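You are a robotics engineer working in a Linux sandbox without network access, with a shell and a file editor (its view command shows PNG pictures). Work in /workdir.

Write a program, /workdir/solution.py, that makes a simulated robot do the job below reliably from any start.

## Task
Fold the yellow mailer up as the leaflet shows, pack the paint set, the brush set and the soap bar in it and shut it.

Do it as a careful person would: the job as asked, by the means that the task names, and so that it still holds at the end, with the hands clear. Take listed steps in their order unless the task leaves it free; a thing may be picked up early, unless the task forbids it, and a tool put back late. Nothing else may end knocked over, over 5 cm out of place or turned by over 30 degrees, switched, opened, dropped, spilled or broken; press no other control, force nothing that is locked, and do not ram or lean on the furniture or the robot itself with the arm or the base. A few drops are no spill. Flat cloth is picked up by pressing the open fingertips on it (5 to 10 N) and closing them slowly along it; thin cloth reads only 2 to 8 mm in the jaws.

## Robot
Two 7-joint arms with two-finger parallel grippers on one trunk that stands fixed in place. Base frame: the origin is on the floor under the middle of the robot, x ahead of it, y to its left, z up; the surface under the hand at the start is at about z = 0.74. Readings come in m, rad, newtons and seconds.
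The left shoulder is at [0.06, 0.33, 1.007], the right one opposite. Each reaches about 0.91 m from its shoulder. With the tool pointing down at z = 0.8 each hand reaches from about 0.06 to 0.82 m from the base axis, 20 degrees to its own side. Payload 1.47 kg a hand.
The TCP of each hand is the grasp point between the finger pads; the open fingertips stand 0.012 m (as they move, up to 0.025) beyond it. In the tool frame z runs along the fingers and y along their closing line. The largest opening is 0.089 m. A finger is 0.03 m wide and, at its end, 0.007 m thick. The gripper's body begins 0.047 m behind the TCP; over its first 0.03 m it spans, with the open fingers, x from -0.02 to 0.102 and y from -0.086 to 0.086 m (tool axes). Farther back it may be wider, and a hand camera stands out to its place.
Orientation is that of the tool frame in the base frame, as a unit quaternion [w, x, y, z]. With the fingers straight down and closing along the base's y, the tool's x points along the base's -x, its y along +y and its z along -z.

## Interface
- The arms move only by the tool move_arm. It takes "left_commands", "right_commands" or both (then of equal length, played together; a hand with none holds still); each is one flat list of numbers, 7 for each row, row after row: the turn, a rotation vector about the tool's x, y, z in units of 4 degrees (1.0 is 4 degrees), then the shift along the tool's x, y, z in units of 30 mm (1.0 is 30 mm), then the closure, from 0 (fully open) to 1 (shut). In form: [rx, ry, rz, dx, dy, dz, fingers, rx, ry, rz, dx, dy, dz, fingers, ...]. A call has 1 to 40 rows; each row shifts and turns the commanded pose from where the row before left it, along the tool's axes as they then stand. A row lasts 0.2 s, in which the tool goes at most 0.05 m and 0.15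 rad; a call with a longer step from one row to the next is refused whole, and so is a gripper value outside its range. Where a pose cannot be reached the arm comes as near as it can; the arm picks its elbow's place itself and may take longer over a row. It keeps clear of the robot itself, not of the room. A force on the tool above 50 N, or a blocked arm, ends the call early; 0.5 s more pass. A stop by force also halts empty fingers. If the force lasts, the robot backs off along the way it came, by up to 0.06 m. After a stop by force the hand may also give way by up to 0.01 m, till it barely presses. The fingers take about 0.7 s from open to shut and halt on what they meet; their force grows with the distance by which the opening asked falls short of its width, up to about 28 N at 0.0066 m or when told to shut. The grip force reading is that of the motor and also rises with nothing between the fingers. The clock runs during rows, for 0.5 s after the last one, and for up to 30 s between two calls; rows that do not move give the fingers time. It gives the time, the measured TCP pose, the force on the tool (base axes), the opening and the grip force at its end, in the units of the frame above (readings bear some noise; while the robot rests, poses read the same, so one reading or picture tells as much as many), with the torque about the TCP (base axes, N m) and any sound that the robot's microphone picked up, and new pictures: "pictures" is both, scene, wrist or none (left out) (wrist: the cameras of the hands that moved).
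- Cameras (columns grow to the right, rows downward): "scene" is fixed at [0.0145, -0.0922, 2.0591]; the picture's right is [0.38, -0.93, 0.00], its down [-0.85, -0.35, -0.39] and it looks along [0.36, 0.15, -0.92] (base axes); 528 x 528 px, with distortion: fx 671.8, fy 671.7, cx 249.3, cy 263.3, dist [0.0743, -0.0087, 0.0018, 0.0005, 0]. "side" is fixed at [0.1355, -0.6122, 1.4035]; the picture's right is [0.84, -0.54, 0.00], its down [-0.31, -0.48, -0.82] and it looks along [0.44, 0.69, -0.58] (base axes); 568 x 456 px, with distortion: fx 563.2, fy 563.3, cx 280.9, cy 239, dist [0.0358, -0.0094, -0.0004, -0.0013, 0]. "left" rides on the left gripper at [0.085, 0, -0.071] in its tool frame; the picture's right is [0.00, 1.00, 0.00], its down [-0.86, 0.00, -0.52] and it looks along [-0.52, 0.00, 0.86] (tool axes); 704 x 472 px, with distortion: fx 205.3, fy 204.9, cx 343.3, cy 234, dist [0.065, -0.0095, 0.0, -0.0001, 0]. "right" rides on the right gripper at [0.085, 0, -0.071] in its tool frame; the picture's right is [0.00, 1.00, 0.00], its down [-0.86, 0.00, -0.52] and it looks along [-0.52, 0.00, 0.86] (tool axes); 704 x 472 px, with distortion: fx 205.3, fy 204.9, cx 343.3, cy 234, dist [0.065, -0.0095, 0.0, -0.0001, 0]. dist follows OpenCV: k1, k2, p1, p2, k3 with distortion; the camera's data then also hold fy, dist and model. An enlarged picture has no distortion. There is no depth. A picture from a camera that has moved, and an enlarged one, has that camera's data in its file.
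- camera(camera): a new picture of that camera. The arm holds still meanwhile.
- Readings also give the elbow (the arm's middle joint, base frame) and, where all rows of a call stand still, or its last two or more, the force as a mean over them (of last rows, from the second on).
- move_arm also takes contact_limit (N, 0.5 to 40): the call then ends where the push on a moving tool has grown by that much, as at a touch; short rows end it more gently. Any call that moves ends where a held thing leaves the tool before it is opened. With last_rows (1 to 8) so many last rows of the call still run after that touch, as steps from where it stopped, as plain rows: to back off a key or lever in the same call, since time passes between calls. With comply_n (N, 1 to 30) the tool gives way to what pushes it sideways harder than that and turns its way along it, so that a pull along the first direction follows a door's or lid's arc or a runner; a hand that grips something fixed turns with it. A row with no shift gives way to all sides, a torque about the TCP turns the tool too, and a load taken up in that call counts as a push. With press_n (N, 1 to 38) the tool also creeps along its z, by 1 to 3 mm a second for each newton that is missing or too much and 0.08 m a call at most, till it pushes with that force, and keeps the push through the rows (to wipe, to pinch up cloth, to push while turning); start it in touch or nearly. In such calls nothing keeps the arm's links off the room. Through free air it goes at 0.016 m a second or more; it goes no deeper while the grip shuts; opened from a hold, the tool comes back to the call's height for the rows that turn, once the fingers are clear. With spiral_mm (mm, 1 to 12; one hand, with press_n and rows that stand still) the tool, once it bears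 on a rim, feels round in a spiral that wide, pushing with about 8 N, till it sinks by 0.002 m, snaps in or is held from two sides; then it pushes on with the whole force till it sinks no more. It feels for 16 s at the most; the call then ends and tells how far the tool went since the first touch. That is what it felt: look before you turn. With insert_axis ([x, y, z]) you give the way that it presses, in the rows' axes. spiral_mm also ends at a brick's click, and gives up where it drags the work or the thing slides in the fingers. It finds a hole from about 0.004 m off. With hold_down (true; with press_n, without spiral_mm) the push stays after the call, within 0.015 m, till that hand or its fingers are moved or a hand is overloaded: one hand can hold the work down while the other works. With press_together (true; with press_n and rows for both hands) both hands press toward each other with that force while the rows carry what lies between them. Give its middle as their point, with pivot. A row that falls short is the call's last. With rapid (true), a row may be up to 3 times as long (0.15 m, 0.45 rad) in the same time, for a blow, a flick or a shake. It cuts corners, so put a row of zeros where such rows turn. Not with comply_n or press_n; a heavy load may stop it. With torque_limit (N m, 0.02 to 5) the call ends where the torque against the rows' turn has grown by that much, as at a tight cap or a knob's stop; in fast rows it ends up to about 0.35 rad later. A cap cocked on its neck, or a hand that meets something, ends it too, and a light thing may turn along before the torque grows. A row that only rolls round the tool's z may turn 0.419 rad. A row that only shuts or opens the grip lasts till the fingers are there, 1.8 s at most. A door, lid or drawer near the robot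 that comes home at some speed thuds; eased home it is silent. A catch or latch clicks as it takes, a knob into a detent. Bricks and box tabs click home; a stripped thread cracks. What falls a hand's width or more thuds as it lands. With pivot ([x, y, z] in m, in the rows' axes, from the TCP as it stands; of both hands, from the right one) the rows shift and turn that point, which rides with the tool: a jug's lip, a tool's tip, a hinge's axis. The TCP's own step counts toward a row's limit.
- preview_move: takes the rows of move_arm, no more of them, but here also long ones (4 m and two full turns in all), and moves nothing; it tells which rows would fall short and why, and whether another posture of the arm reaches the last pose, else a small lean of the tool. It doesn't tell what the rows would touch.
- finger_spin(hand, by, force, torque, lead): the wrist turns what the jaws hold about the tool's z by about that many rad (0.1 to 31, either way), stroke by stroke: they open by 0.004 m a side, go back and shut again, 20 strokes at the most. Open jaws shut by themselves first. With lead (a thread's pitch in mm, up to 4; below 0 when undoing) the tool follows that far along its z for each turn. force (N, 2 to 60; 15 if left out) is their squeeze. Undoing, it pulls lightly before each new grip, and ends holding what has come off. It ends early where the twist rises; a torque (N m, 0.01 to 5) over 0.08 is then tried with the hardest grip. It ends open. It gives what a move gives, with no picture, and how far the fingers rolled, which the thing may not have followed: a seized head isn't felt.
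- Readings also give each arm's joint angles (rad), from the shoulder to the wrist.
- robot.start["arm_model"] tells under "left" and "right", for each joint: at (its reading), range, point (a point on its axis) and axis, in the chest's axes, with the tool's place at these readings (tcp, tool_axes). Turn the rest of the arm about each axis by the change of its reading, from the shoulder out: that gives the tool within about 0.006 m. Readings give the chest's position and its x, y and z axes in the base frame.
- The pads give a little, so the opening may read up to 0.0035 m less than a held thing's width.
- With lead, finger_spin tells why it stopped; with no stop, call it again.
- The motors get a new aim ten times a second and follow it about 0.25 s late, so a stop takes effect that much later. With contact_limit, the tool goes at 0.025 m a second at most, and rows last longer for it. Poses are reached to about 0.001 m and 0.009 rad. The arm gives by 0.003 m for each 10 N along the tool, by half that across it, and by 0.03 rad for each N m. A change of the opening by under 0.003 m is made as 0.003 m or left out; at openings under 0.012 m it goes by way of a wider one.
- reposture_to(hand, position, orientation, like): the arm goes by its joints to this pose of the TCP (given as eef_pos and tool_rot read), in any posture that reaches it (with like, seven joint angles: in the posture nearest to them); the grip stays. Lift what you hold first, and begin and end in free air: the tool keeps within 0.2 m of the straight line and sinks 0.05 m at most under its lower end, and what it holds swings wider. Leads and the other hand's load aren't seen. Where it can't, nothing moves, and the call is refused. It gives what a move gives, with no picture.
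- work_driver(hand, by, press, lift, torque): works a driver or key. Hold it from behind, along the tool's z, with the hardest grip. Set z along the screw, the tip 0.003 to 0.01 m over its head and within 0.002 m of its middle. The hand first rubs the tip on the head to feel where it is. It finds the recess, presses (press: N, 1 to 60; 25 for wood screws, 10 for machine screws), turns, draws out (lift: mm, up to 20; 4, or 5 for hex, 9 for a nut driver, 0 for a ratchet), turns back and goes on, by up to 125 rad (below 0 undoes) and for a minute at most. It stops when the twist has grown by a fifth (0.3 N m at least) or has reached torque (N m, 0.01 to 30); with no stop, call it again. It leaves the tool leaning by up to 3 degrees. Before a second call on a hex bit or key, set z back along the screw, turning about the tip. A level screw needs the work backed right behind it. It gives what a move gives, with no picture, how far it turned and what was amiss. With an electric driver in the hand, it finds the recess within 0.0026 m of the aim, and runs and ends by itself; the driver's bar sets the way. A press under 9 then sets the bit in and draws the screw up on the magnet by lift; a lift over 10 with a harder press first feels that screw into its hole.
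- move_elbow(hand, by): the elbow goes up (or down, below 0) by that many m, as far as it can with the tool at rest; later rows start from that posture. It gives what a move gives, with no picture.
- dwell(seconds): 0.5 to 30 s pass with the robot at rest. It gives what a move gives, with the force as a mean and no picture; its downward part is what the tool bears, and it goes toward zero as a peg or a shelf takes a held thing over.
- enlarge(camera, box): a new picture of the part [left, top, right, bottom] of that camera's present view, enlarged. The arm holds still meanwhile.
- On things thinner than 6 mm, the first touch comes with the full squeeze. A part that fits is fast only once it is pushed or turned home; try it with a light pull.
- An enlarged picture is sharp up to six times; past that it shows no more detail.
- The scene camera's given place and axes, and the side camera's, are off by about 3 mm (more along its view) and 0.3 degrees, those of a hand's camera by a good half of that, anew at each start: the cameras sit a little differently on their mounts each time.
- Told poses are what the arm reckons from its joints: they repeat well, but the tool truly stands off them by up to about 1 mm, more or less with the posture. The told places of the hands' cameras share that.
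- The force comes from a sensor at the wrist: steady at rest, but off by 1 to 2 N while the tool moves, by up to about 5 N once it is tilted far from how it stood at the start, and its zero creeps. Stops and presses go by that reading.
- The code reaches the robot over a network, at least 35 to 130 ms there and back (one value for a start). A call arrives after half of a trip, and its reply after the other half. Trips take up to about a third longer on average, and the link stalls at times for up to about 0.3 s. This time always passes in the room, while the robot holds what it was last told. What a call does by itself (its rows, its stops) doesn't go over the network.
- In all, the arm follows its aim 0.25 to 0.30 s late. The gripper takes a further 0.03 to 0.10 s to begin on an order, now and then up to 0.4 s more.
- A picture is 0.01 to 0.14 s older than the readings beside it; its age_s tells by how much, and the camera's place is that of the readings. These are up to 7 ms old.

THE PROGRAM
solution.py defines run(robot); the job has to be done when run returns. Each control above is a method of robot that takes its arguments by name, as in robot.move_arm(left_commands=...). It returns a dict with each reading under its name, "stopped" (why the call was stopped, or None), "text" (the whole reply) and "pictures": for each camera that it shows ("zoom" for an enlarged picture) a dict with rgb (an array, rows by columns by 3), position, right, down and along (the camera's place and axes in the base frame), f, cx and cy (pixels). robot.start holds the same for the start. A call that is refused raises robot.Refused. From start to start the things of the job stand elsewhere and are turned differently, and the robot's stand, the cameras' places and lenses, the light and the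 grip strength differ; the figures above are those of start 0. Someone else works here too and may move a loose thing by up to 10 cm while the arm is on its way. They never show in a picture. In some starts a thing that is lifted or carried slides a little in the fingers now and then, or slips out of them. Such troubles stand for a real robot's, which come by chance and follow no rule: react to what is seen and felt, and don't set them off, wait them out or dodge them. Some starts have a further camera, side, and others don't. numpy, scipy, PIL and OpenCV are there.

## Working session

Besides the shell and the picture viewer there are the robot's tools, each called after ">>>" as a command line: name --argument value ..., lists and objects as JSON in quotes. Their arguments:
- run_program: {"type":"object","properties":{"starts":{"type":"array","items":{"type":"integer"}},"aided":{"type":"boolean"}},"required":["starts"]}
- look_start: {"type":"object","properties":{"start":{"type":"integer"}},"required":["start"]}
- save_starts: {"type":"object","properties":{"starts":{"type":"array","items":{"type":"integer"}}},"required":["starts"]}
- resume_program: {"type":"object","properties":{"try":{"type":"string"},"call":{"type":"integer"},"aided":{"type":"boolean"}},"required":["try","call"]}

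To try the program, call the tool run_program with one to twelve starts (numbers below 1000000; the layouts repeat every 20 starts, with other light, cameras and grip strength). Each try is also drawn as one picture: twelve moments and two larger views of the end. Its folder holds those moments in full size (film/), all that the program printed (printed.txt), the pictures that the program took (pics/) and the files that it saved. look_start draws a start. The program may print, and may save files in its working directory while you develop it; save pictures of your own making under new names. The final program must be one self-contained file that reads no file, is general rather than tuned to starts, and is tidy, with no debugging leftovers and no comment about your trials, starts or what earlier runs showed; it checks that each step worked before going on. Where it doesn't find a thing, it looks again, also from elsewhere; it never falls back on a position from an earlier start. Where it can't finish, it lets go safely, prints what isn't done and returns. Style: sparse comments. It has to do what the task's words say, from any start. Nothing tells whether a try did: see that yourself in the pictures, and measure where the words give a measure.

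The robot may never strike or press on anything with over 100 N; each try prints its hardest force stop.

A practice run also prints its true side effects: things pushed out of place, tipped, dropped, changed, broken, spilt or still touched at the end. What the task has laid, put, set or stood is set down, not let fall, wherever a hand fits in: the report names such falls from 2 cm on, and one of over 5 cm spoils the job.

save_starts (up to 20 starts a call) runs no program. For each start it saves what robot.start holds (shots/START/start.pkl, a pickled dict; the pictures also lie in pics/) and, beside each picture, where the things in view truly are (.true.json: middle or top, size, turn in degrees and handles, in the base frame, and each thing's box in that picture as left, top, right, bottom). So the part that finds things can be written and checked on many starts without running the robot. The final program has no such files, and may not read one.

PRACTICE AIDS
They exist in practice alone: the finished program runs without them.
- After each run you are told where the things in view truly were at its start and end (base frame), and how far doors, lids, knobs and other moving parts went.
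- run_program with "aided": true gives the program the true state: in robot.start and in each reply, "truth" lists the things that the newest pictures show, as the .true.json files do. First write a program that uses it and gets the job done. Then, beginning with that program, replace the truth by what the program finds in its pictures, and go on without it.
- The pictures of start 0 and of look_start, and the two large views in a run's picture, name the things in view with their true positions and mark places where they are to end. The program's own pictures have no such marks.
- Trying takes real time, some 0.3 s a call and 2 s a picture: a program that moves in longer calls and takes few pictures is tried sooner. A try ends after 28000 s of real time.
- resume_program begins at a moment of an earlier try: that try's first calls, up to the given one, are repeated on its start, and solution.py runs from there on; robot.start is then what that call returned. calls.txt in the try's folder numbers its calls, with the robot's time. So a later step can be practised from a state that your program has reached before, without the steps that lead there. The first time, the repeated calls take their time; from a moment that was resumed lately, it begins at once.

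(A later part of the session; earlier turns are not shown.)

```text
truly, at the end (base frame, m): yellow mailer middle [0.53, 0.0, 0.741], turned -90.0 degrees; paint set middle [0.529, 0.019, 0.752], turned 0.0 degrees; yellow mailer inside top [0.534, 0.0, 0.743], turned -90.0 degrees; brush set middle [0.52, 0.001, 0.769], turned -90.0 degrees; soap bar middle [0.524, -0.05, 0.752], turned 179.0 degrees; yellow mailer left wall top middle [0.531, 0.09, 0.804], turned to 93.8 degrees (shut 90.0, open 0.0); yellow mailer right wall top middle [0.53, -0.09, 0.804], turned to 90.8 degrees (shut 90.0, open 0.0); yellow mailer left front ear middle [0.496, 0.09, 0.772], turned to 89.5 degrees (shut 90.0, open 0.0); yellow mailer right front ear middle [0.496, -0.09, 0.772], turned to 89.5 degrees (shut 90.0, open 0.0); yellow mailer left outer wall middle [0.531, 0.094, 0.773], turned to 89.6 degrees (shut 90.0, open 0.0); yellow mailer right outer wall middle [0.53, -0.093, 0.773], turned to 89.6 degrees (shut 90.0, open 0.0); yellow mailer left lid wing middle [0.531, 0.083, 0.779], turned to 89.0 degrees (shut 90.0, open 0.0); yellow mailer left inner wall middle [0.531, 0.087, 0.773], turned to 85.5 degrees (shut 90.0, open 0.0); yellow mailer right lid wing middle [0.53, -0.082, 0.779], turned to 89.0 degrees (shut 90.0, open 0.0); yellow mailer right inner wall middle [0.53, -0.086, 0.773], turned to 88.6 degrees (shut 90.0, open 0.0); yellow mailer left back ear middle [0.564, 0.09, 0.771], turned to 89.6 degrees (shut 90.0, open 0.0)
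truly, parts that move: yellow mailer right front ear turns from 90 (shut) to 0 (open) degrees: -0 at the start, -0.2 to 146.4 on the way, 89.5 at the end; yellow mailer right wall top turns from 90 (shut) to 0 (open) degrees: 0 at the start, -0.1 to 99.1 on the way, 90.8 at the end; yellow mailer right outer wall turns from 90 (shut) to 0 (open) degrees: 0 at the start, 0 to 93 on the way, 89.6 at the end; yellow mailer right inner wall turns from 90 (shut) to 0 (open) degrees: 0 at the start, 0 to 109.4 on the way, 88.6 at the end; yellow mailer left front ear turns from 90 (shut) to 0 (open) degrees: -0 at the start, -0.1 to 152 on the way, 89.5 at the end; yellow mailer left inner wall turns from 90 (shut) to 0 (open) degrees: 0 at the start, 0 to 109.4 on the way, 85.5 at the end; yellow mailer left wall top turns from 90 (shut) to 0 (open) degrees: 0 at the start, -0.1 to 99.7 on the way, 93.8 at the end; yellow mailer front wall turns from 90 (shut) to 0 (open) degrees: 0 at the start, 0 to 133.9 on the way, 89.2 at the end
The mailer is packed and shut.

start 49: the program ran to its end; ended at 953 s after 438 calls; force stops 0; side effects: none; picture: runs/074_start49/film.png
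truly, at the start (base frame, m): yellow mailer middle [0.59, 0.009, 0.741], turned -129.0 degrees; paint set middle [0.59, 0.293, 0.749], turned 24.0 degrees; yellow mailer inside top [0.593, 0.006, 0.743], turned -129.0 degrees; brush set middle [0.58, -0.431, 0.748], turned 9.0 degrees; soap bar middle [0.772, 0.337, 0.749], turned 107.0 degrees; yellow mailer right inner wall middle [0.467, -0.141, 0.741], turned to 0.0 degrees (shut 90.0, open 0.0); yellow mailer right wall top middle [0.489, -0.115, 0.741], turned to 0.0 degrees (shut 90.0, open 0.0); yellow mailer right outer wall middle [0.511, -0.088, 0.741], turned to 0.0 degrees (shut 90.0, open 0.0); yellow mailer right front ear middle [0.445, -0.023, 0.741], turned to -0.0 degrees (shut 90.0, open 0.0); yellow mailer right back ear middle [0.587, -0.14, 0.741], turned to 0.0 degrees (shut 90.0, open 0.0); yellow mailer front wall middle [0.519, 0.068, 0.741], turned to 0.0 degrees (shut 90.0, open 0.0); yellow mailer left front ear middle [0.594, 0.158, 0.741], turned to -0.0 degrees (shut 90.0, open 0.0); yellow mailer right lid wing middle [0.667, -0.19, 0.741], turned to 0.0 degrees (shut 90.0, open 0.0); yellow mailer back wall middle [0.662, -0.05, 0.741], turned to -0.0 degrees (shut 90.0, open 0.0); yellow mailer left outer wall middle [0.67, 0.106, 0.741], turned to 0.0 degrees (shut 90.0, open 0.0); yellow mailer left wall top middle [0.692, 0.132, 0.741], turned to 0.0 degrees (shut 90.0, open 0.0)
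truly, at the end (base frame, m): yellow mailer middle [0.529, 0.002, 0.741], turned -91.0 degrees; paint set middle [0.532, 0.021, 0.752], turned 180.0 degrees; yellow mailer inside top [0.533, 0.002, 0.743], turned -91.0 degrees; brush set middle [0.517, 0.003, 0.769], turned -91.0 degrees; soap bar middle [0.522, -0.047, 0.752], turned -1.0 degrees; yellow mailer left wall top middle [0.53, 0.093, 0.804], turned to 93.0 degrees (shut 90.0, open 0.0); yellow mailer right wall top middle [0.528, -0.088, 0.805], turned to 90.3 degrees (shut 90.0, open 0.0); yellow mailer left front ear middle [0.495, 0.093, 0.772], turned to 89.5 degrees (shut 90.0, open 0.0); yellow mailer right front ear middle [0.493, -0.087, 0.772], turned to 89.5 degrees (shut 90.0, open 0.0); yellow mailer left outer wall middle [0.53, 0.096, 0.773], turned to 89.6 degrees (shut 90.0, open 0.0); yellow mailer right outer wall middle [0.528, -0.091, 0.773], turned to 89.6 degrees (shut 90.0, open 0.0); yellow mailer left lid wing middle [0.53, 0.085, 0.779], turned to 89.0 degrees (shut 90.0, open 0.0); yellow mailer left inner wall middle [0.53, 0.089, 0.773], turned to 86.4 degrees (shut 90.0, open 0.0); yellow mailer right lid wing middle [0.528, -0.08, 0.779], turned to 89.0 degrees (shut 90.0, open 0.0); yellow mailer right inner wall middle [0.528, -0.084, 0.773], turned to 89.1 degrees (shut 90.0, open 0.0); yellow mailer left back ear middle [0.563, 0.092, 0.771], turned to 89.6 degrees (shut 90.0, open 0.0)
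truly, parts that move: yellow mailer right inner wall turns from 90 (shut) to 0 (open) degrees: 0 at the start, 0 to 109.6 on the way, 89.1 at the end; yellow mailer right wall top turns from 90 (shut) to 0 (open) degrees: 0 at the start, -0.1 to 98 on the way, 90.3 at the end; yellow mailer right outer wall turns from 90 (shut) to 0 (open) degrees: 0 at the start, 0 to 92.2 on the way, 89.6 at the end; yellow mailer right front ear turns from 90 (shut) to 0 (open) degrees: -0 at the start, -1 to 150.1 on the way, 89.5 at the end; yellow mailer right back ear turns from 90 (shut) to 0 (open) degrees: 0 at the start, -1.3 to 150.7 on the way, 89.6 at the end; yellow mailer front wall turns from 90 (shut) to 0 (open) degrees: 0 at the start, 0 to 135 on the way, 89.3 at the end; yellow mailer left front ear turns from 90 (shut) to 0 (open) degrees: -0 at the start, -1 to 150.3 on the way, 89.5 at the end; yellow mailer right lid wing turns from 90 (shut) to 0 (open) degrees: 0 at the start, 0 to 92.6 on the way, 89 at the end
The mailer is packed and shut.

start 52: the program ran to its end; ended at 792 s after 377 calls; force stops 0; side effects: none; picture: runs/074_start52/film.png
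truly, at the start (base frame, m): yellow mailer middle [0.544, 0.091, 0.741], turned -122.0 degrees; paint set middle [0.507, 0.473, 0.749], turned 18.0 degrees; yellow mailer inside top [0.548, 0.089, 0.743], turned -122.0 degrees; brush set middle [0.47, -0.236, 0.748], turned 122.0 degrees; soap bar middle [0.627, 0.465, 0.749], turned -31.0 degrees; yellow mailer right back ear middle [0.56, -0.057, 0.741], turned to 0.0 degrees (shut 90.0, open 0.0); yellow mailer right wall top middle [0.46, -0.044, 0.741], turned to 0.0 degrees (shut 90.0, open 0.0); yellow mailer right outer wall middle [0.478, -0.015, 0.741], turned to 0.0 degrees (shut 90.0, open 0.0); yellow mailer right inner wall middle [0.442, -0.073, 0.741], turned to 0.0 degrees (shut 90.0, open 0.0); yellow mailer right lid wing middle [0.646, -0.096, 0.741], turned to 0.0 degrees (shut 90.0, open 0.0); yellow mailer back wall middle [0.623, 0.042, 0.741], turned to -0.0 degrees (shut 90.0, open 0.0); yellow mailer right front ear middle [0.404, 0.04, 0.741], turned to -0.0 degrees (shut 90.0, open 0.0); yellow mailer lid middle [0.701, -0.006, 0.741], turned to -0.0 degrees (shut 90.0, open 0.0); yellow mailer left front ear middle [0.528, 0.24, 0.741], turned to -0.0 degrees (shut 90.0, open 0.0); yellow mailer front wall middle [0.466, 0.14, 0.741], turned to 0.0 degrees (shut 90.0, open 0.0); yellow mailer tuck flap middle [0.775, -0.052, 0.741], turned to -0.0 degrees (shut 90.0, open 0.0)
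truly, at the end (base frame, m): yellow mailer middle [0.526, 0.0, 0.741], turned -89.0 degrees; paint set middle [0.526, 0.014, 0.752], turned -178.0 degrees; yellow mailer inside top [0.53, 0.0, 0.743], turned -89.0 degrees; soap bar middle [0.52, -0.053, 0.752], turned -179.0 degrees; yellow mailer left wall top middle [0.523, 0.09, 0.804], turned to 93.0 degrees (shut 90.0, open 0.0); yellow mailer right wall top middle [0.528, -0.091, 0.804], turned to 92.0 degrees (shut 90.0, open 0.0); yellow mailer left front ear middle [0.489, 0.089, 0.772], turned to 89.5 degrees (shut 90.0, open 0.0); yellow mailer right front ear middle [0.493, -0.091, 0.772], turned to 89.5 degrees (shut 90.0, open 0.0); yellow mailer left outer wall middle [0.523, 0.093, 0.773], turned to 89.6 degrees (shut 90.0, open 0.0); yellow mailer right outer wall middle [0.528, -0.094, 0.773], turned to 89.6 degrees (shut 90.0, open 0.0); yellow mailer left lid wing middle [0.524, 0.082, 0.779], turned to 89.0 degrees (shut 90.0, open 0.0); yellow mailer left inner wall middle [0.523, 0.086, 0.773], turned to 86.3 degrees (shut 90.0, open 0.0); yellow mailer right lid wing middle [0.528, -0.083, 0.779], turned to 89.0 degrees (shut 90.0, open 0.0); yellow mailer right inner wall middle [0.528, -0.087, 0.773], turned to 87.4 degrees (shut 90.0, open 0.0); yellow mailer left back ear middle [0.557, 0.091, 0.771], turned to 89.6 degrees (shut 90.0, open 0.0); yellow mailer right back ear middle [0.561, -0.09, 0.771], turned to 89.6 degrees (shut 90.0, open 0.0)
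truly, parts that move: yellow mailer right back ear turns from 90 (shut) to 0 (open) degrees: 0 at the start, -1.2 to 151.9 on the way, 89.6 at the end; yellow mailer right wall top turns from 90 (shut) to 0 (open) degrees: 0 at the start, -0.1 to 98.4 on the way, 92 at the end; yellow mailer right outer wall turns from 90 (shut) to 0 (open) degrees: 0 at the start, 0 to 92.9 on the way, 89.6 at the end; yellow mailer right inner wall turns from 90 (shut) to 0 (open) degrees: 0 at the start, 0 to 109.3 on the way, 87.4 at the end; yellow mailer right lid wing turns from 90 (shut) to 0 (open) degrees: 0 at the start, 0 to 95.2 on the way, 89 at the end; yellow mailer back wall turns from 90 (shut) to 0 (open) degrees: -0 at the start, -0.6 to 136.4 on the way, 91 at the end; yellow mailer right front ear turns from 90 (shut) to 0 (open) degrees: -0 at the start, -0.1 to 148.3 on the way, 89.5 at the end; yellow mailer lid turns from 90 (shut) to 0 (open) degrees: -0 at the start, -1.5 to 91.2 on the way, 91.2 at the end
The mailer is packed and shut.

start 56: the program ran to its end; ended at 803 s after 376 calls; force stops 0; side effects: none; picture: runs/074_start56/film.png
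truly, at the start (base frame, m): yellow mailer middle [0.392, 0.094, 0.741], turned -99.0 degrees; paint set middle [0.55, 0.302, 0.749], turned 77.0 degrees; yellow mailer inside top [0.396, 0.093, 0.743], turned -99.0 degrees; brush set middle [0.417, -0.283, 0.748], turned -87.0 degrees; soap bar middle [0.521, 0.431, 0.749], turned -153.0 degrees; yellow mailer right back ear middle [0.464, -0.037, 0.741], turned to 0.0 degrees (shut 90.0, open 0.0); yellow mailer right outer wall middle [0.372, -0.029, 0.741], turned to 0.0 degrees (shut 90.0, open 0.0); yellow mailer right lid wing middle [0.558, -0.04, 0.741], turned to 0.0 degrees (shut 90.0, open 0.0); yellow mailer right wall top middle [0.367, -0.064, 0.741], turned to 0.0 degrees (shut 90.0, open 0.0); yellow mailer right inner wall middle [0.361, -0.098, 0.741], turned to 0.0 degrees (shut 90.0, open 0.0); yellow mailer back wall middle [0.484, 0.079, 0.741], turned to -0.0 degrees (shut 90.0, open 0.0); yellow mailer lid middle [0.574, 0.064, 0.741], turned to -0.0 degrees (shut 90.0, open 0.0); yellow mailer right front ear middle [0.283, -0.007, 0.741], turned to -0.0 degrees (shut 90.0, open 0.0); yellow mailer left inner wall middle [0.423, 0.286, 0.741], turned to 0.0 degrees (shut 90.0, open 0.0); yellow mailer left wall top middle [0.418, 0.252, 0.741], turned to 0.0 degrees (shut 90.0, open 0.0); yellow mailer left outer wall middle [0.412, 0.217, 0.741], turned to 0.0 degrees (shut 90.0, open 0.0)
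truly, at the end (base frame, m): yellow mailer middle [0.525, 0.0, 0.741], turned -89.0 degrees; paint set middle [0.528, 0.017, 0.752], turned -179.0 degrees; yellow mailer inside top [0.529, 0.0, 0.743], turned -89.0 degrees; brush set middle [0.512, -0.002, 0.769], turned 91.0 degrees; soap bar middle [0.517, -0.05, 0.752], turned 0.0 degrees; yellow mailer left wall top middle [0.524, 0.09, 0.804], turned to 92.9 degrees (shut 90.0, open 0.0); yellow mailer right wall top middle [0.526, -0.09, 0.804], turned to 91.4 degrees (shut 90.0, open 0.0); yellow mailer right front ear middle [0.491, -0.09, 0.772], turned to 89.5 degrees (shut 90.0, open 0.0); yellow mailer left front ear middle [0.49, 0.09, 0.772], turned to 89.5 degrees (shut 90.0, open 0.0); yellow mailer left outer wall middle [0.524, 0.094, 0.773], turned to 89.6 degrees (shut 90.0, open 0.0); yellow mailer right outer wall middle [0.526, -0.094, 0.773], turned to 89.6 degrees (shut 90.0, open 0.0); yellow mailer left lid wing middle [0.525, 0.082, 0.779], turned to 89.0 degrees (shut 90.0, open 0.0); yellow mailer right lid wing middle [0.526, -0.082, 0.779], turned to 89.0 degrees (shut 90.0, open 0.0); yellow mailer left inner wall middle [0.524, 0.086, 0.773], turned to 86.4 degrees (shut 90.0, open 0.0); yellow mailer right inner wall middle [0.526, -0.086, 0.773], turned to 88.0 degrees (shut 90.0, open 0.0); yellow mailer left back ear middle [0.558, 0.09, 0.771], turned to 89.6 degrees (shut 90.0, open 0.0)
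truly, parts that move: yellow mailer right back ear turns from 90 (shut) to 0 (open) degrees: 0 at the start, -1.3 to 151.6 on the way, 89.6 at the end; yellow mailer right outer wall turns from 90 (shut) to 0 (open) degrees: 0 at the start, 0 to 93.2 on the way, 89.6 at the end; yellow mailer right lid wing turns from 90 (shut) to 0 (open) degrees: 0 at the start, 0 to 93.4 on the way, 89 at the end; yellow mailer right wall top turns from 90 (shut) to 0 (open) degrees: 0 at the start, 0 to 98 on the way, 91.4 at the end; yellow mailer right inner wall turns from 90 (shut) to 0 (open) degrees: 0 at the start, 0 to 109.5 on the way, 88 at the end; yellow mailer back wall turns from 90 (shut) to 0 (open) degrees: -0 at the start, -0 to 136.1 on the way, 91.1 at the end; yellow mailer lid turns from 90 (shut) to 0 (open) degrees: -0 at the start, -1.4 to 91.1 on the way, 91.1 at the end; yellow mailer right front ear turns from 90 (shut) to 0 (open) degrees: -0 at the start, -0.2 to 149.3 on the way, 89.5 at the end
The mailer is packed and shut.

start 57: the program ran to its end; ended at 984 s after 483 calls; force stops 1, the hardest at 50 N; side effects: none; picture: runs/074_start57/film.png
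truly, at the start (base frame, m): yellow mailer middle [0.474, 0.013, 0.741], turned -60.0 degrees; paint set middle [0.462, 0.258, 0.749], turned 58.0 degrees; yellow mailer inside top [0.477, 0.015, 0.743], turned -60.0 degrees; brush set middle [0.459, -0.476, 0.748], turned -21.0 degrees; soap bar middle [0.602, 0.367, 0.749], turned 167.0 degrees; yellow mailer right front ear middle [0.453, -0.135, 0.741], turned to -0.0 degrees (shut 90.0, open 0.0); yellow mailer left inner wall middle [0.376, 0.181, 0.741], turned to 0.0 degrees (shut 90.0, open 0.0); yellow mailer right outer wall middle [0.536, -0.095, 0.741], turned to 0.0 degrees (shut 90.0, open 0.0); yellow mailer left wall top middle [0.394, 0.151, 0.741], turned to 0.0 degrees (shut 90.0, open 0.0); yellow mailer front wall middle [0.393, -0.034, 0.741], turned to 0.0 degrees (shut 90.0, open 0.0); yellow mailer right wall top middle [0.554, -0.125, 0.741], turned to 0.0 degrees (shut 90.0, open 0.0); yellow mailer left outer wall middle [0.411, 0.121, 0.741], turned to 0.0 degrees (shut 90.0, open 0.0); yellow mailer left back ear middle [0.494, 0.16, 0.741], turned to 0.0 degrees (shut 90.0, open 0.0); yellow mailer right inner wall middle [0.571, -0.155, 0.741], turned to 0.0 degrees (shut 90.0, open 0.0); yellow mailer left front ear middle [0.336, 0.068, 0.741], turned to -0.0 degrees (shut 90.0, open 0.0); yellow mailer left lid wing middle [0.581, 0.197, 0.741], turned to 0.0 degrees (shut 90.0, open 0.0)
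truly, at the end (base frame, m): yellow mailer middle [0.525, -0.002, 0.741], turned -89.0 degrees; paint set middle [0.525, 0.018, 0.752], turned -178.0 degrees; yellow mailer inside top [0.529, -0.002, 0.743], turned -89.0 degrees; brush set middle [0.512, -0.001, 0.769], turned -89.0 degrees; soap bar middle [0.521, -0.053, 0.752], turned -179.0 degrees; yellow mailer right wall top middle [0.527, -0.092, 0.804], turned to 92.8 degrees (shut 90.0, open 0.0); yellow mailer left wall top middle [0.523, 0.088, 0.804], turned to 92.8 degrees (shut 90.0, open 0.0); yellow mailer right front ear middle [0.492, -0.093, 0.772], turned to 89.5 degrees (shut 90.0, open 0.0); yellow mailer left front ear middle [0.489, 0.087, 0.772], turned to 89.5 degrees (shut 90.0, open 0.0); yellow mailer right outer wall middle [0.527, -0.096, 0.773], turned to 89.6 degrees (shut 90.0, open 0.0); yellow mailer left outer wall middle [0.523, 0.091, 0.773], turned to 89.6 degrees (shut 90.0, open 0.0); yellow mailer right lid wing middle [0.527, -0.085, 0.779], turned to 89.0 degrees (shut 90.0, open 0.0); yellow mailer right inner wall middle [0.527, -0.089, 0.773], turned to 86.6 degrees (shut 90.0, open 0.0); yellow mailer left lid wing middle [0.524, 0.08, 0.779], turned to 89.0 degrees (shut 90.0, open 0.0); yellow mailer left inner wall middle [0.523, 0.084, 0.773], turned to 86.5 degrees (shut 90.0, open 0.0); yellow mailer right back ear middle [0.56, -0.092, 0.771], turned to 89.6 degrees (shut 90.0, open 0.0)
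truly, parts that move: yellow mailer right front ear turns from 90 (shut) to 0 (open) degrees: -0 at the start, -0.5 to 150.7 on the way, 89.5 at the end; yellow mailer left inner wall turns from 90 (shut) to 0 (open) degrees: 0 at the start, 0 to 109 on the way, 86.5 at the end; yellow mailer right outer wall turns from 90 (shut) to 0 (open) degrees: 0 at the start, 0 to 92.8 on the way, 89.6 at the end; yellow mailer left wall top turns from 90 (shut) to 0 (open) degrees: 0 at the start, -0.1 to 98.4 on the way, 92.8 at the end; yellow mailer front wall turns from 90 (shut) to 0 (open) degrees: 0 at the start, 0 to 134.5 on the way, 89.3 at the end; yellow mailer right wall top turns from 90 (shut) to 0 (open) degrees: 0 at the start, -0.1 to 98.7 on the way, 92.8 at the end; yellow mailer left outer wall turns from 90 (shut) to 0 (open) degrees: 0 at the start, 0 to 90.4 on the way, 89.6 at the end; yellow mailer left back ear turns from 90 (shut) to 0 (open) degrees: 0 at the start, -0.4 to 151.8 on the way, 89.5 at the end
raise front: stopped in row 13 (right hand): the force on the tool passed its limit at 50 N (the readings are from after the stop); the commanded pose is now the measured one
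pack: stopped in row 10 (left hand): the held thing left the tool; the commanded pose is now the measured one
pack: stopped in row 5 (left hand): the held thing left the tool; the commanded pose is now the measured one
pack: stopped in row 31 (left hand): the held thing left the tool; the commanded pose is now the measured one
pack: stopped in row 21 (left hand): the held thing left the tool; the commanded pose is now the measured one
The mailer is packed and shut.

start 59: the program ran to its end; ended at 837 s after 388 calls; force stops 0; side effects: none; picture: runs/074_start59/film.png
truly, at the start (base frame, m): yellow mailer middle [0.563, 0.087, 0.741], turned -78.0 degrees; paint set middle [0.6, 0.406, 0.749], turned 152.0 degrees; yellow mailer inside top [0.567, 0.088, 0.743], turned -78.0 degrees; brush set middle [0.631, -0.227, 0.748], turned 127.0 degrees; soap bar middle [0.825, 0.364, 0.749], turned -159.0 degrees; yellow mailer left inner wall middle [0.523, 0.277, 0.741], turned to 0.0 degrees (shut 90.0, open 0.0); yellow mailer right front ear middle [0.497, -0.046, 0.741], turned to -0.0 degrees (shut 90.0, open 0.0); yellow mailer left wall top middle [0.53, 0.244, 0.741], turned to 0.0 degrees (shut 90.0, open 0.0); yellow mailer left outer wall middle [0.537, 0.21, 0.741], turned to 0.0 degrees (shut 90.0, open 0.0); yellow mailer left back ear middle [0.629, 0.221, 0.741], turned to 0.0 degrees (shut 90.0, open 0.0); yellow mailer right wall top middle [0.595, -0.069, 0.741], turned to 0.0 degrees (shut 90.0, open 0.0); yellow mailer right inner wall middle [0.602, -0.103, 0.741], turned to 0.0 degrees (shut 90.0, open 0.0); yellow mailer right outer wall middle [0.588, -0.035, 0.741], turned to 0.0 degrees (shut 90.0, open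 0.0); yellow mailer left front ear middle [0.449, 0.184, 0.741], turned to -0.0 degrees (shut 90.0, open 0.0); yellow mailer front wall middle [0.472, 0.069, 0.741], turned to 0.0 degrees (shut 90.0, open 0.0); yellow mailer left lid wing middle [0.723, 0.228, 0.741], turned to 0.0 degrees (shut 90.0, open 0.0)
truly, at the end (base frame, m): yellow mailer middle [0.53, -0.002, 0.742], turned -89.0 degrees; paint set middle [0.531, 0.014, 0.752], turned 0.0 degrees; yellow mailer inside top [0.534, -0.002, 0.743], turned -89.0 degrees; brush set middle [0.52, -0.005, 0.769], turned 91.0 degrees; soap bar middle [0.525, -0.054, 0.752], turned 0.0 degrees; yellow mailer right wall top middle [0.531, -0.093, 0.804], turned to 91.6 degrees (shut 90.0, open 0.0); yellow mailer left wall top middle [0.529, 0.088, 0.804], turned to 94.9 degrees (shut 90.0, open 0.0); yellow mailer right front ear middle [0.496, -0.093, 0.772], turned to 89.5 degrees (shut 90.0, open 0.0); yellow mailer left front ear middle [0.495, 0.087, 0.772], turned to 89.5 degrees (shut 90.0, open 0.0); yellow mailer right outer wall middle [0.531, -0.096, 0.773], turned to 89.6 degrees (shut 90.0, open 0.0); yellow mailer left outer wall middle [0.529, 0.091, 0.773], turned to 89.6 degrees (shut 90.0, open 0.0); yellow mailer right lid wing middle [0.531, -0.085, 0.779], turned to 89.0 degrees (shut 90.0, open 0.0); yellow mailer right inner wall middle [0.531, -0.089, 0.773], turned to 87.7 degrees (shut 90.0, open 0.0); yellow mailer left lid wing middle [0.529, 0.08, 0.779], turned to 88.0 degrees (shut 90.0, open 0.0); yellow mailer left inner wall middle [0.529, 0.085, 0.773], turned to 85.5 degrees (shut 90.0, open 0.0); yellow mailer right back ear middle [0.564, -0.092, 0.771], turned to 89.6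 degrees (shut 90.0, open 0.0)
truly, parts that move: yellow mailer left inner wall turns from 90 (shut) to 0 (open) degrees: 0 at the start, 0 to 108.9 on the way, 85.5 at the end; yellow mailer right front ear turns from 90 (shut) to 0 (open) degrees: -0 at the start, -0.5 to 147.5 on the way, 89.5 at the end; yellow mailer left wall top turns from 90 (shut) to 0 (open) degrees: 0 at the start, 0 to 99.5 on the way, 94.9 at the end; yellow mailer left outer wall turns from 90 (shut) to 0 (open) degrees: 0 at the start, 0 to 90.4 on the way, 89.6 at the end; yellow mailer left back ear turns from 90 (shut) to 0 (open) degrees: 0 at the start, -1.1 to 152.2 on the way, 89.5 at the end; yellow mailer right wall top turns from 90 (shut) to 0 (open) degrees: 0 at the start, 0 to 98.4 on the way, 91.6 at the end; yellow mailer right inner wall turns from 90 (shut) to 0 (open) degrees: 0 at the start, 0 to 108.5 on the way, 87.7 at the end; yellow mailer right outer wall turns from 90 (shut) to 0 (open) degrees: 0 at the start, 0 to 93.5 on the way, 89.6 at the end
The mailer is packed and shut.

start 63: the program ran to its end; ended at 1244 s after 543 calls; force stops 0; side effects: none; picture: runs/074_start63/film.png
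truly, at the start (base frame, m): yellow mailer middle [0.495, 0.018, 0.741], turned -100.0 degrees; paint set middle [0.428, 0.251, 0.749], turned 168.0 degrees; yellow mailer inside top [0.499, 0.018, 0.743], turned -100.0 degrees; brush set middle [0.632, -0.39, 0.748], turned 110.0 degrees; soap bar middle [0.57, 0.439, 0.749], turned -48.0 degrees; yellow mailer right inner wall middle [0.46, -0.173, 0.741], turned to 0.0 degrees (shut 90.0, open 0.0); yellow mailer right wall top middle [0.466, -0.139, 0.741], turned to 0.0 degrees (shut 90.0, open 0.0); yellow mailer right outer wall middle [0.472, -0.105, 0.741], turned to 0.0 degrees (shut 90.0, open 0.0); yellow mailer right front ear middle [0.384, -0.081, 0.741], turned to -0.0 degrees (shut 90.0, open 0.0); yellow mailer left front ear middle [0.426, 0.15, 0.741], turned to -0.0 degrees (shut 90.0, open 0.0); yellow mailer left inner wall middle [0.53, 0.209, 0.741], turned to 0.0 degrees (shut 90.0, open 0.0); yellow mailer left wall top middle [0.524, 0.176, 0.741], turned to 0.0 degrees (shut 90.0, open 0.0); yellow mailer right back ear middle [0.564, -0.114, 0.741], turned to 0.0 degrees (shut 90.0, open 0.0); yellow mailer left outer wall middle [0.517, 0.141, 0.741], turned to 0.0 degrees (shut 90.0, open 0.0); yellow mailer front wall middle [0.404, 0.035, 0.741], turned to 0.0 degrees (shut 90.0, open 0.0); yellow mailer left back ear middle [0.606, 0.117, 0.741], turned to 0.0 degrees (shut 90.0, open 0.0)
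truly, at the end (base frame, m): yellow mailer middle [0.54, -0.002, 0.741], turned -90.0 degrees; paint set middle [0.54, 0.016, 0.752], turned 0.0 degrees; yellow mailer inside top [0.544, -0.002, 0.743], turned -90.0 degrees; brush set middle [0.527, -0.007, 0.769], turned 90.0 degrees; soap bar middle [0.531, -0.053, 0.752], turned 179.0 degrees; yellow mailer right wall top middle [0.539, -0.093, 0.804], turned to 93.9 degrees (shut 90.0, open 0.0); yellow mailer left wall top middle [0.54, 0.088, 0.804], turned to 93.6 degrees (shut 90.0, open 0.0); yellow mailer right lid wing middle [0.535, -0.085, 0.797], turned to 88.6 degrees (shut 90.0, open 0.0); yellow mailer right front ear middle [0.506, -0.093, 0.771], turned to 89.6 degrees (shut 90.0, open 0.0); yellow mailer left lid wing middle [0.535, 0.08, 0.797], turned to 88.7 degrees (shut 90.0, open 0.0); yellow mailer left front ear middle [0.506, 0.088, 0.771], turned to 89.6 degrees (shut 90.0, open 0.0); yellow mailer right outer wall middle [0.539, -0.096, 0.773], turned to 89.6 degrees (shut 90.0, open 0.0); yellow mailer left outer wall middle [0.54, 0.091, 0.773], turned to 89.6 degrees (shut 90.0, open 0.0); yellow mailer right inner wall middle [0.539, -0.089, 0.773], turned to 85.6 degrees (shut 90.0, open 0.0); yellow mailer left inner wall middle [0.54, 0.084, 0.773], turned to 85.7 degrees (shut 90.0, open 0.0); yellow mailer right back ear middle [0.573, -0.093, 0.771], turned to 89.6 degrees (shut 90.0, open 0.0)
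truly, parts that move: yellow mailer right inner wall turns from 90 (shut) to 0 (open) degrees: 0 at the start, 0 to 109.2 on the way, 85.6 at the end; yellow mailer right wall top turns from 90 (shut) to 0 (open) degrees: 0 at the start, 0 to 98.1 on the way, 93.9 at the end; yellow mailer right outer wall turns from 90 (shut) to 0 (open) degrees: 0 at the start, 0 to 92.3 on the way, 89.6 at the end; yellow mailer right front ear turns from 90 (shut) to 0 (open) degrees: -0 at the start, -0.5 to 150.3 on the way, 89.6 at the end; yellow mailer left front ear turns from 90 (shut) to 0 (open) degrees: -0 at the start, -0.5 to 149.8 on the way, 89.6 at the end; yellow mailer left inner wall turns from 90 (shut) to 0 (open) degrees: 0 at the start, 0 to 109.4 on the way, 85.7 at the end; yellow mailer left wall top turns from 90 (shut) to 0 (open) degrees: 0 at the start, -0.1 to 98.4 on the way, 93.6 at the end; yellow mailer right back ear turns from 90 (shut) to 0 (open) degrees: 0 at the start, -1.3 to 150 on the way, 89.6 at the end
shut lid: the lid doesn't stay shut
shut lid: the lid doesn't stay shut
shut lid: the lid doesn't stay shut
shut lid: the lid doesn't stay shut
shut lid: the lid doesn't stay shut
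shut lid: the lid doesn't stay shut
shut lid: the lid doesn't stay shut
Not done: tuck the lid in

start 66: the program ran to its end; ended at 902 s after 423 calls; force stops 0; side effects: none; picture: runs/074_start66/film.png
truly, at the start (base frame, m): yellow mailer middle [0.494, -0.164, 0.741], turned 3.0 degrees; paint set middle [0.519, 0.212, 0.749], turned 34.0 degrees; yellow mailer inside top [0.494, -0.16, 0.743], turned 3.0 degrees; brush set middle [0.481, -0.538, 0.748], turned -145.0 degrees; soap bar middle [0.384, 0.183, 0.749], turned -144.0 degrees; yellow mailer front wall middle [0.499, -0.257, 0.741], turned to 0.0 degrees (shut 90.0, open 0.0); yellow mailer left front ear middle [0.382, -0.262, 0.741], turned to -0.0 degrees (shut 90.0, open 0.0); yellow mailer right front ear middle [0.616, -0.249, 0.741], turned to -0.0 degrees (shut 90.0, open 0.0); yellow mailer left lid wing middle [0.379, 0.016, 0.741], turned to 0.0 degrees (shut 90.0, open 0.0); yellow mailer left outer wall middle [0.369, -0.171, 0.741], turned to -0.0 degrees (shut 90.0, open 0.0); yellow mailer tuck flap middle [0.48, 0.108, 0.741], turned to -0.0 degrees (shut 90.0, open 0.0); yellow mailer lid middle [0.484, 0.02, 0.741], turned to -0.0 degrees (shut 90.0, open 0.0); yellow mailer left wall top middle [0.334, -0.172, 0.741], turned to 0.0 degrees (shut 90.0, open 0.0); yellow mailer right outer wall middle [0.619, -0.157, 0.741], turned to 0.0 degrees (shut 90.0, open 0.0); yellow mailer left back ear middle [0.372, -0.079, 0.741], turned to 0.0 degrees (shut 90.0, open 0.0); yellow mailer left inner wall middle [0.3, -0.174, 0.741], turned to 0.0 degrees (shut 90.0, open 0.0)
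truly, at the end (base frame, m): yellow mailer middle [0.526, -0.001, 0.741], turned -89.0 degrees; paint set middle [0.528, 0.018, 0.752], turned -179.0 degrees; yellow mailer inside top [0.53, 0.0, 0.743], turned -89.0 degrees; brush set middle [0.515, -0.003, 0.769], turned 91.0 degrees; soap bar middle [0.522, -0.051, 0.752], turned 0.0 degrees; yellow mailer left wall top middle [0.525, 0.09, 0.804], turned to 93.0 degrees (shut 90.0, open 0.0); yellow mailer right wall top middle [0.527, -0.091, 0.804], turned to 91.5 degrees (shut 90.0, open 0.0); yellow mailer right front ear middle [0.493, -0.091, 0.772], turned to 89.5 degrees (shut 90.0, open 0.0); yellow mailer left front ear middle [0.49, 0.089, 0.772], turned to 89.5 degrees (shut 90.0, open 0.0); yellow mailer left outer wall middle [0.524, 0.093, 0.773], turned to 89.6 degrees (shut 90.0, open 0.0); yellow mailer right outer wall middle [0.527, -0.094, 0.773], turned to 89.6 degrees (shut 90.0, open 0.0); yellow mailer left lid wing middle [0.525, 0.082, 0.779], turned to 89.0 degrees (shut 90.0, open 0.0); yellow mailer right lid wing middle [0.527, -0.083, 0.779], turned to 89.0 degrees (shut 90.0, open 0.0); yellow mailer left inner wall middle [0.525, 0.086, 0.773], turned to 86.3 degrees (shut 90.0, open 0.0); yellow mailer right inner wall middle [0.527, -0.087, 0.773], turned to 87.9 degrees (shut 90.0, open 0.0); yellow mailer left back ear middle [0.558, 0.09, 0.771], turned to 89.6 degrees (shut 90.0, open 0.0)
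truly, parts that move: yellow mailer front wall turns from 90 (shut) to 0 (open) degrees: 0 at the start, 0 to 134.2 on the way, 89.3 at the end; yellow mailer left front ear turns from 90 (shut) to 0 (open) degrees: -0 at the start, -0.1 to 150.6 on the way, 89.5 at the end; yellow mailer right front ear turns from 90 (shut) to 0 (open) degrees: -0 at the start, -0.2 to 149.3 on the way, 89.5 at the end; yellow mailer left lid wing turns from 90 (shut) to 0 (open) degrees: 0 at the start, -1.6 to 93.3 on the way, 89 at the end; yellow mailer left outer wall turns from 90 (shut) to 0 (open) degrees: -0 at the start, -0 to 90.4 on the way, 89.6 at the end; yellow mailer tuck flap turns from 90 (shut) to 0 (open) degrees: -0 at the start, -0 to 110.4 on the way, 88.6 at the end; yellow mailer lid turns from 90 (shut) to 0 (open) degrees: -0 at the start, -1.5 to 91 on the way, 91 at the end; yellow mailer left wall top turns from 90 (shut) to 0 (open) degrees: 0 at the start, -0.1 to 98.4 on the way, 93 at the end
The mailer is packed and shut.

start 70: the program ran to its end; ended at 844 s after 392 calls; force stops 0; side effects: none; picture: runs/074_start70/film.png
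truly, at the start (base frame, m): yellow mailer middle [0.557, 0.033, 0.741], turned -105.0 degrees; paint set middle [0.788, 0.374, 0.749], turned 14.0 degrees; yellow mailer inside top [0.56, 0.032, 0.743], turned -105.0 degrees; brush set middle [0.579, -0.353, 0.748], turned 174.0 degrees; soap bar middle [0.745, 0.169, 0.749], turned -3.0 degrees; yellow mailer right inner wall middle [0.506, -0.154, 0.741], turned to 0.0 degrees (shut 90.0, open 0.0); yellow mailer right wall top middle [0.515, -0.121, 0.741], turned to 0.0 degrees (shut 90.0, open 0.0); yellow mailer right front ear middle [0.437, -0.056, 0.741], turned to -0.0 degrees (shut 90.0, open 0.0); yellow mailer right outer wall middle [0.524, -0.088, 0.741], turned to 0.0 degrees (shut 90.0, open 0.0); yellow mailer right back ear middle [0.614, -0.104, 0.741], turned to 0.0 degrees (shut 90.0, open 0.0); yellow mailer front wall middle [0.467, 0.057, 0.741], turned to 0.0 degrees (shut 90.0, open 0.0); yellow mailer left front ear middle [0.499, 0.17, 0.741], turned to -0.0 degrees (shut 90.0, open 0.0); yellow mailer back wall middle [0.646, 0.009, 0.741], turned to -0.0 degrees (shut 90.0, open 0.0); yellow mailer left outer wall middle [0.589, 0.154, 0.741], turned to 0.0 degrees (shut 90.0, open 0.0); yellow mailer right lid wing middle [0.708, -0.117, 0.741], turned to 0.0 degrees (shut 90.0, open 0.0); yellow mailer left wall top middle [0.598, 0.187, 0.741], turned to 0.0 degrees (shut 90.0, open 0.0)
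truly, at the end (base frame, m): yellow mailer middle [0.525, -0.001, 0.741], turned -89.0 degrees; paint set middle [0.528, 0.018, 0.752], turned -178.0 degrees; yellow mailer inside top [0.529, -0.001, 0.743], turned -89.0 degrees; brush set middle [0.514, -0.003, 0.769], turned 91.0 degrees; soap bar middle [0.523, -0.051, 0.752], turned -179.0 degrees; yellow mailer left wall top middle [0.523, 0.089, 0.804], turned to 93.0 degrees (shut 90.0, open 0.0); yellow mailer right wall top middle [0.528, -0.091, 0.804], turned to 93.0 degrees (shut 90.0, open 0.0); yellow mailer right front ear middle [0.493, -0.092, 0.772], turned to 89.5 degrees (shut 90.0, open 0.0); yellow mailer left front ear middle [0.489, 0.088, 0.772], turned to 89.5 degrees (shut 90.0, open 0.0); yellow mailer left outer wall middle [0.523, 0.093, 0.773], turned to 89.6 degrees (shut 90.0, open 0.0); yellow mailer right outer wall middle [0.528, -0.094, 0.773], turned to 89.6 degrees (shut 90.0, open 0.0); yellow mailer right lid wing middle [0.528, -0.083, 0.779], turned to 89.0 degrees (shut 90.0, open 0.0); yellow mailer left lid wing middle [0.524, 0.081, 0.779], turned to 89.0 degrees (shut 90.0, open 0.0); yellow mailer right inner wall middle [0.527, -0.087, 0.773], turned to 86.4 degrees (shut 90.0, open 0.0); yellow mailer left inner wall middle [0.523, 0.085, 0.773], turned to 86.4 degrees (shut 90.0, open 0.0); yellow mailer left back ear middle [0.557, 0.09, 0.771], turned to 89.6 degrees (shut 90.0, open 0.0)
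truly, parts that move: yellow mailer right inner wall turns from 90 (shut) to 0 (open) degrees: 0 at the start, 0 to 109.6 on the way, 86.4 at the end; yellow mailer right wall top turns from 90 (shut) to 0 (open) degrees: 0 at the start, -0.1 to 98.2 on the way, 93 at the end; yellow mailer right front ear turns from 90 (shut) to 0 (open) degrees: -0 at the start, -0.9 to 149.5 on the way, 89.5 at the end; yellow mailer right outer wall turns from 90 (shut) to 0 (open) degrees: 0 at the start, 0 to 92.5 on the way, 89.6 at the end; yellow mailer right back ear turns from 90 (shut) to 0 (open) degrees: 0 at the start, -1.2 to 149.3 on the way, 89.6 at the end; yellow mailer front wall turns from 90 (shut) to 0 (open) degrees: 0 at the start, 0 to 134.9 on the way, 89.2 at the end; yellow mailer left front ear turns from 90 (shut) to 0 (open) degrees: -0 at the start, -0.9 to 148.3 on the way, 89.5 at the end; yellow mailer back wall turns from 90 (shut) to 0 (open) degrees: -0 at the start, -0 to 136.1 on the way, 91.1 at the end
The mailer is packed and shut.

start 74: the program ran to its end; ended at 843 s after 391 calls; force stops 0; side effects: none; picture: runs/074_start74/film.png
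truly, at the start (base frame, m): yellow mailer middle [0.505, -0.097, 0.741], turned -102.0 degrees; paint set middle [0.479, 0.232, 0.749], turned -24.0 degrees; yellow mailer inside top [0.509, -0.098, 0.743], turned -102.0 degrees; brush set middle [0.543, -0.395, 0.748], turned -138.0 degrees; soap bar middle [0.65, 0.273, 0.749], turned 123.0 degrees; yellow mailer right outer wall middle [0.478, -0.219, 0.741], turned to 0.0 degrees (shut 90.0, open 0.0); yellow mailer right wall top middle [0.471, -0.253, 0.741], turned to 0.0 degrees (shut 90.0, open 0.0); yellow mailer right inner wall middle [0.464, -0.287, 0.741], turned to 0.0 degrees (shut 90.0, open 0.0); yellow mailer left front ear middle [0.44, 0.037, 0.741], turned to -0.0 degrees (shut 90.0, open 0.0); yellow mailer right back ear middle [0.57, -0.231, 0.741], turned to 0.0 degrees (shut 90.0, open 0.0); yellow mailer left inner wall middle [0.545, 0.093, 0.741], turned to 0.0 degrees (shut 90.0, open 0.0); yellow mailer right front ear middle [0.39, -0.192, 0.741], turned to -0.0 degrees (shut 90.0, open 0.0); yellow mailer left wall top middle [0.538, 0.06, 0.741], turned to 0.0 degrees (shut 90.0, open 0.0); yellow mailer left outer wall middle [0.531, 0.026, 0.741], turned to 0.0 degrees (shut 90.0, open 0.0); yellow mailer back wall middle [0.596, -0.116, 0.741], turned to -0.0 degrees (shut 90.0, open 0.0); yellow mailer front wall middle [0.414, -0.077, 0.741], turned to 0.0 degrees (shut 90.0, open 0.0)
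truly, at the end (base frame, m): yellow mailer middle [0.525, -0.002, 0.741], turned -90.0 degrees; paint set middle [0.526, 0.017, 0.752], turned -179.0 degrees; yellow mailer inside top [0.529, -0.002, 0.743], turned -90.0 degrees; brush set middle [0.512, -0.002, 0.769], turned 90.0 degrees; soap bar middle [0.517, -0.052, 0.752], turned 0.0 degrees; yellow mailer right wall top middle [0.525, -0.092, 0.804], turned to 91.4 degrees (shut 90.0, open 0.0); yellow mailer left wall top middle [0.524, 0.088, 0.804], turned to 92.9 degrees (shut 90.0, open 0.0); yellow mailer right front ear middle [0.491, -0.092, 0.772], turned to 89.5 degrees (shut 90.0, open 0.0); yellow mailer left front ear middle [0.49, 0.088, 0.772], turned to 89.5 degrees (shut 90.0, open 0.0); yellow mailer right outer wall middle [0.525, -0.095, 0.773], turned to 89.6 degrees (shut 90.0, open 0.0); yellow mailer left outer wall middle [0.524, 0.092, 0.773], turned to 89.6 degrees (shut 90.0, open 0.0); yellow mailer right lid wing middle [0.525, -0.084, 0.779], turned to 89.0 degrees (shut 90.0, open 0.0); yellow mailer right inner wall middle [0.525, -0.088, 0.773], turned to 88.0 degrees (shut 90.0, open 0.0); yellow mailer left lid wing middle [0.524, 0.08, 0.779], turned to 89.0 degrees (shut 90.0, open 0.0); yellow mailer left inner wall middle [0.524, 0.084, 0.773], turned to 86.4 degrees (shut 90.0, open 0.0); yellow mailer right back ear middle [0.559, -0.092, 0.771], turned to 89.6 degrees (shut 90.0, open 0.0)
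truly, parts that move: yellow mailer right outer wall turns from 90 (shut) to 0 (open) degrees: 0 at the start, 0 to 93.2 on the way, 89.6 at the end; yellow mailer right wall top turns from 90 (shut) to 0 (open) degrees: 0 at the start, -0.1 to 98.2 on the way, 91.4 at the end; yellow mailer right inner wall turns from 90 (shut) to 0 (open) degrees: 0 at the start, 0 to 110.6 on the way, 88 at the end; yellow mailer left front ear turns from 90 (shut) to 0 (open) degrees: -0 at the start, -0.4 to 149.8 on the way, 89.5 at the end; yellow mailer right back ear turns from 90 (shut) to 0 (open) degrees: 0 at the start, -1.3 to 151.5 on the way, 89.6 at the end; yellow mailer left inner wall turns from 90 (shut) to 0 (open) degrees: 0 at the start, 0 to 109.2 on the way, 86.4 at the end; yellow mailer right front ear turns from 90 (shut) to 0 (open) degrees: -0 at the start, -0.4 to 148.7 on the way, 89.5 at the end; yellow mailer left wall top turns from 90 (shut) to 0 (open) degrees: 0 at the start, -0.1 to 98.3 on the way, 92.9 at the end
The mailer is packed and shut.
```

```bash
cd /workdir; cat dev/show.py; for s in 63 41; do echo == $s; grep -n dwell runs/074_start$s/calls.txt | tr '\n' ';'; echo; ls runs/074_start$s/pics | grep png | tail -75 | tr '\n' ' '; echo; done
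```

```text
import sys,glob
from PIL import Image
# show.py RUNNO [pattern] [cols] [size] : montage of a run's pictures -> /tmp/a.png
a=sys.argv[1].split(':'); d=sorted(glob.glob(f'/workdir/runs/{int(a[0]):03d}_'+('start'+a[1] if a[1:] else '*')))
fs=[]
for x in d:
  for p in (sys.argv[2] if len(sys.argv)>2 else '*zoom').split(','): fs+=sorted(glob.glob(f'{x}/pics/{p}.png'))
c=int(sys.argv[3]) if len(sys.argv)>3 else 3; S=int(sys.argv[4]) if len(sys.argv)>4 else 440
if len(sys.argv)>5: fs=eval('fs['+sys.argv[5]+']')
ims=[Image.open(f).convert('RGB') for f in fs]
ims=[i.resize((S,int(S*i.height/i.width)),Image.LANCZOS) for i in ims]; H=max(i.height for i in ims)
W=Image.new('RGB',(S*min(c,len(ims)),H*((len(ims)+c-1)//c)))
for k,i in enumerate(ims): W.paste(i,(k%c*S,k//c*H))
W.save('/tmp/a.png'); print([f.split('/')[-1][:-4] for f in fs])
== 63
87:87 182.3 s dwell;102:102 239.4 s dwell;341:341 720.9 s dwell;363:363 771.2 s dwell;372:372 812.1 s dwell;399:399 875.4 s dwell;426:426 947.9 s dwell;452:452 1019.0 s dwell;480:480 1097.4 s dwell;506:506 1164.1 s dwell;534:534 1228.7 s dwell;
339_left.png 340_right.png 342_right.png 350_scene.png 351_left.png 352_right.png 361_scene.png 362_left.png 363_right.png 366_scene.png 367_left.png 368_right.png 382_scene.png 383_left.png 384_right.png 386_scene.png 387_left.png 388_right.png 414_scene.png 415_left.png 416_right.png 419_scene.png 420_left.png 421_right.png 423_scene.png 424_left.png 425_right.png 441_scene.png 442_left.png 443_right.png 446_scene.png 447_left.png 448_right.png 450_scene.png 451_left.png 452_right.png 469_scene.png 470_left.png 471_right.png 474_scene.png 475_left.png 476_right.png 478_scene.png 479_left.png 480_right.png 497_scene.png 498_left.png 499_right.png 502_scene.png 503_left.png 504_right.png 506_scene.png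 507_left.png 508_right.png 525_scene.png 526_left.png 527_right.png 530_scene.png 531_left.png 532_right.png 534_scene.png 535_left.png 536_right.png 552_scene.png 553_left.png 554_right.png 557_scene.png 558_left.png 559_right.png 561_scene.png 562_left.png 563_right.png 579_scene.png 580_left.png 581_right.png 
== 41
128:128 264.0 s dwell;143:143 322.3 s dwell;405:405 846.4 s dwell;428:428 896.7 s dwell;437:437 937.8 s dwell;465:465 1010.7 s dwell;492:492 1083.7 s dwell;519:519 1150.9 s dwell;546:546 1214.3 s dwell;574:574 1278.8 s dwell;602:602 1342.4 s dwell;
403_left.png 404_right.png 406_right.png 414_scene.png 415_left.png 416_right.png 426_scene.png 427_left.png 428_right.png 431_scene.png 432_left.png 433_right.png 447_scene.png 448_left.png 449_right.png 451_scene.png 452_left.png 453_right.png 479_scene.png 480_left.png 481_right.png 484_scene.png 485_left.png 486_right.png 488_scene.png 489_left.png 490_right.png 507_scene.png 508_left.png 509_right.png 512_scene.png 513_left.png 514_right.png 516_scene.png 517_left.png 518_right.png 535_scene.png 536_left.png 537_right.png 540_scene.png 541_left.png 542_right.png 544_scene.png 545_left.png 546_right.png 562_scene.png 563_left.png 564_right.png 567_scene.png 568_left.png 569_right.png 571_scene.png 572_left.png 573_right.png 590_scene.png 591_left.png 592_right.png 595_scene.png 596_left.png 597_right.png 599_scene.png 600_left.png 601_right.png 618_scene.png 619_left.png 620_right.png 623_scene.png 624_left.png 625_right.png 627_scene.png 628_left.png 629_right.png 646_scene.png 647_left.png 648_right.png 
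```

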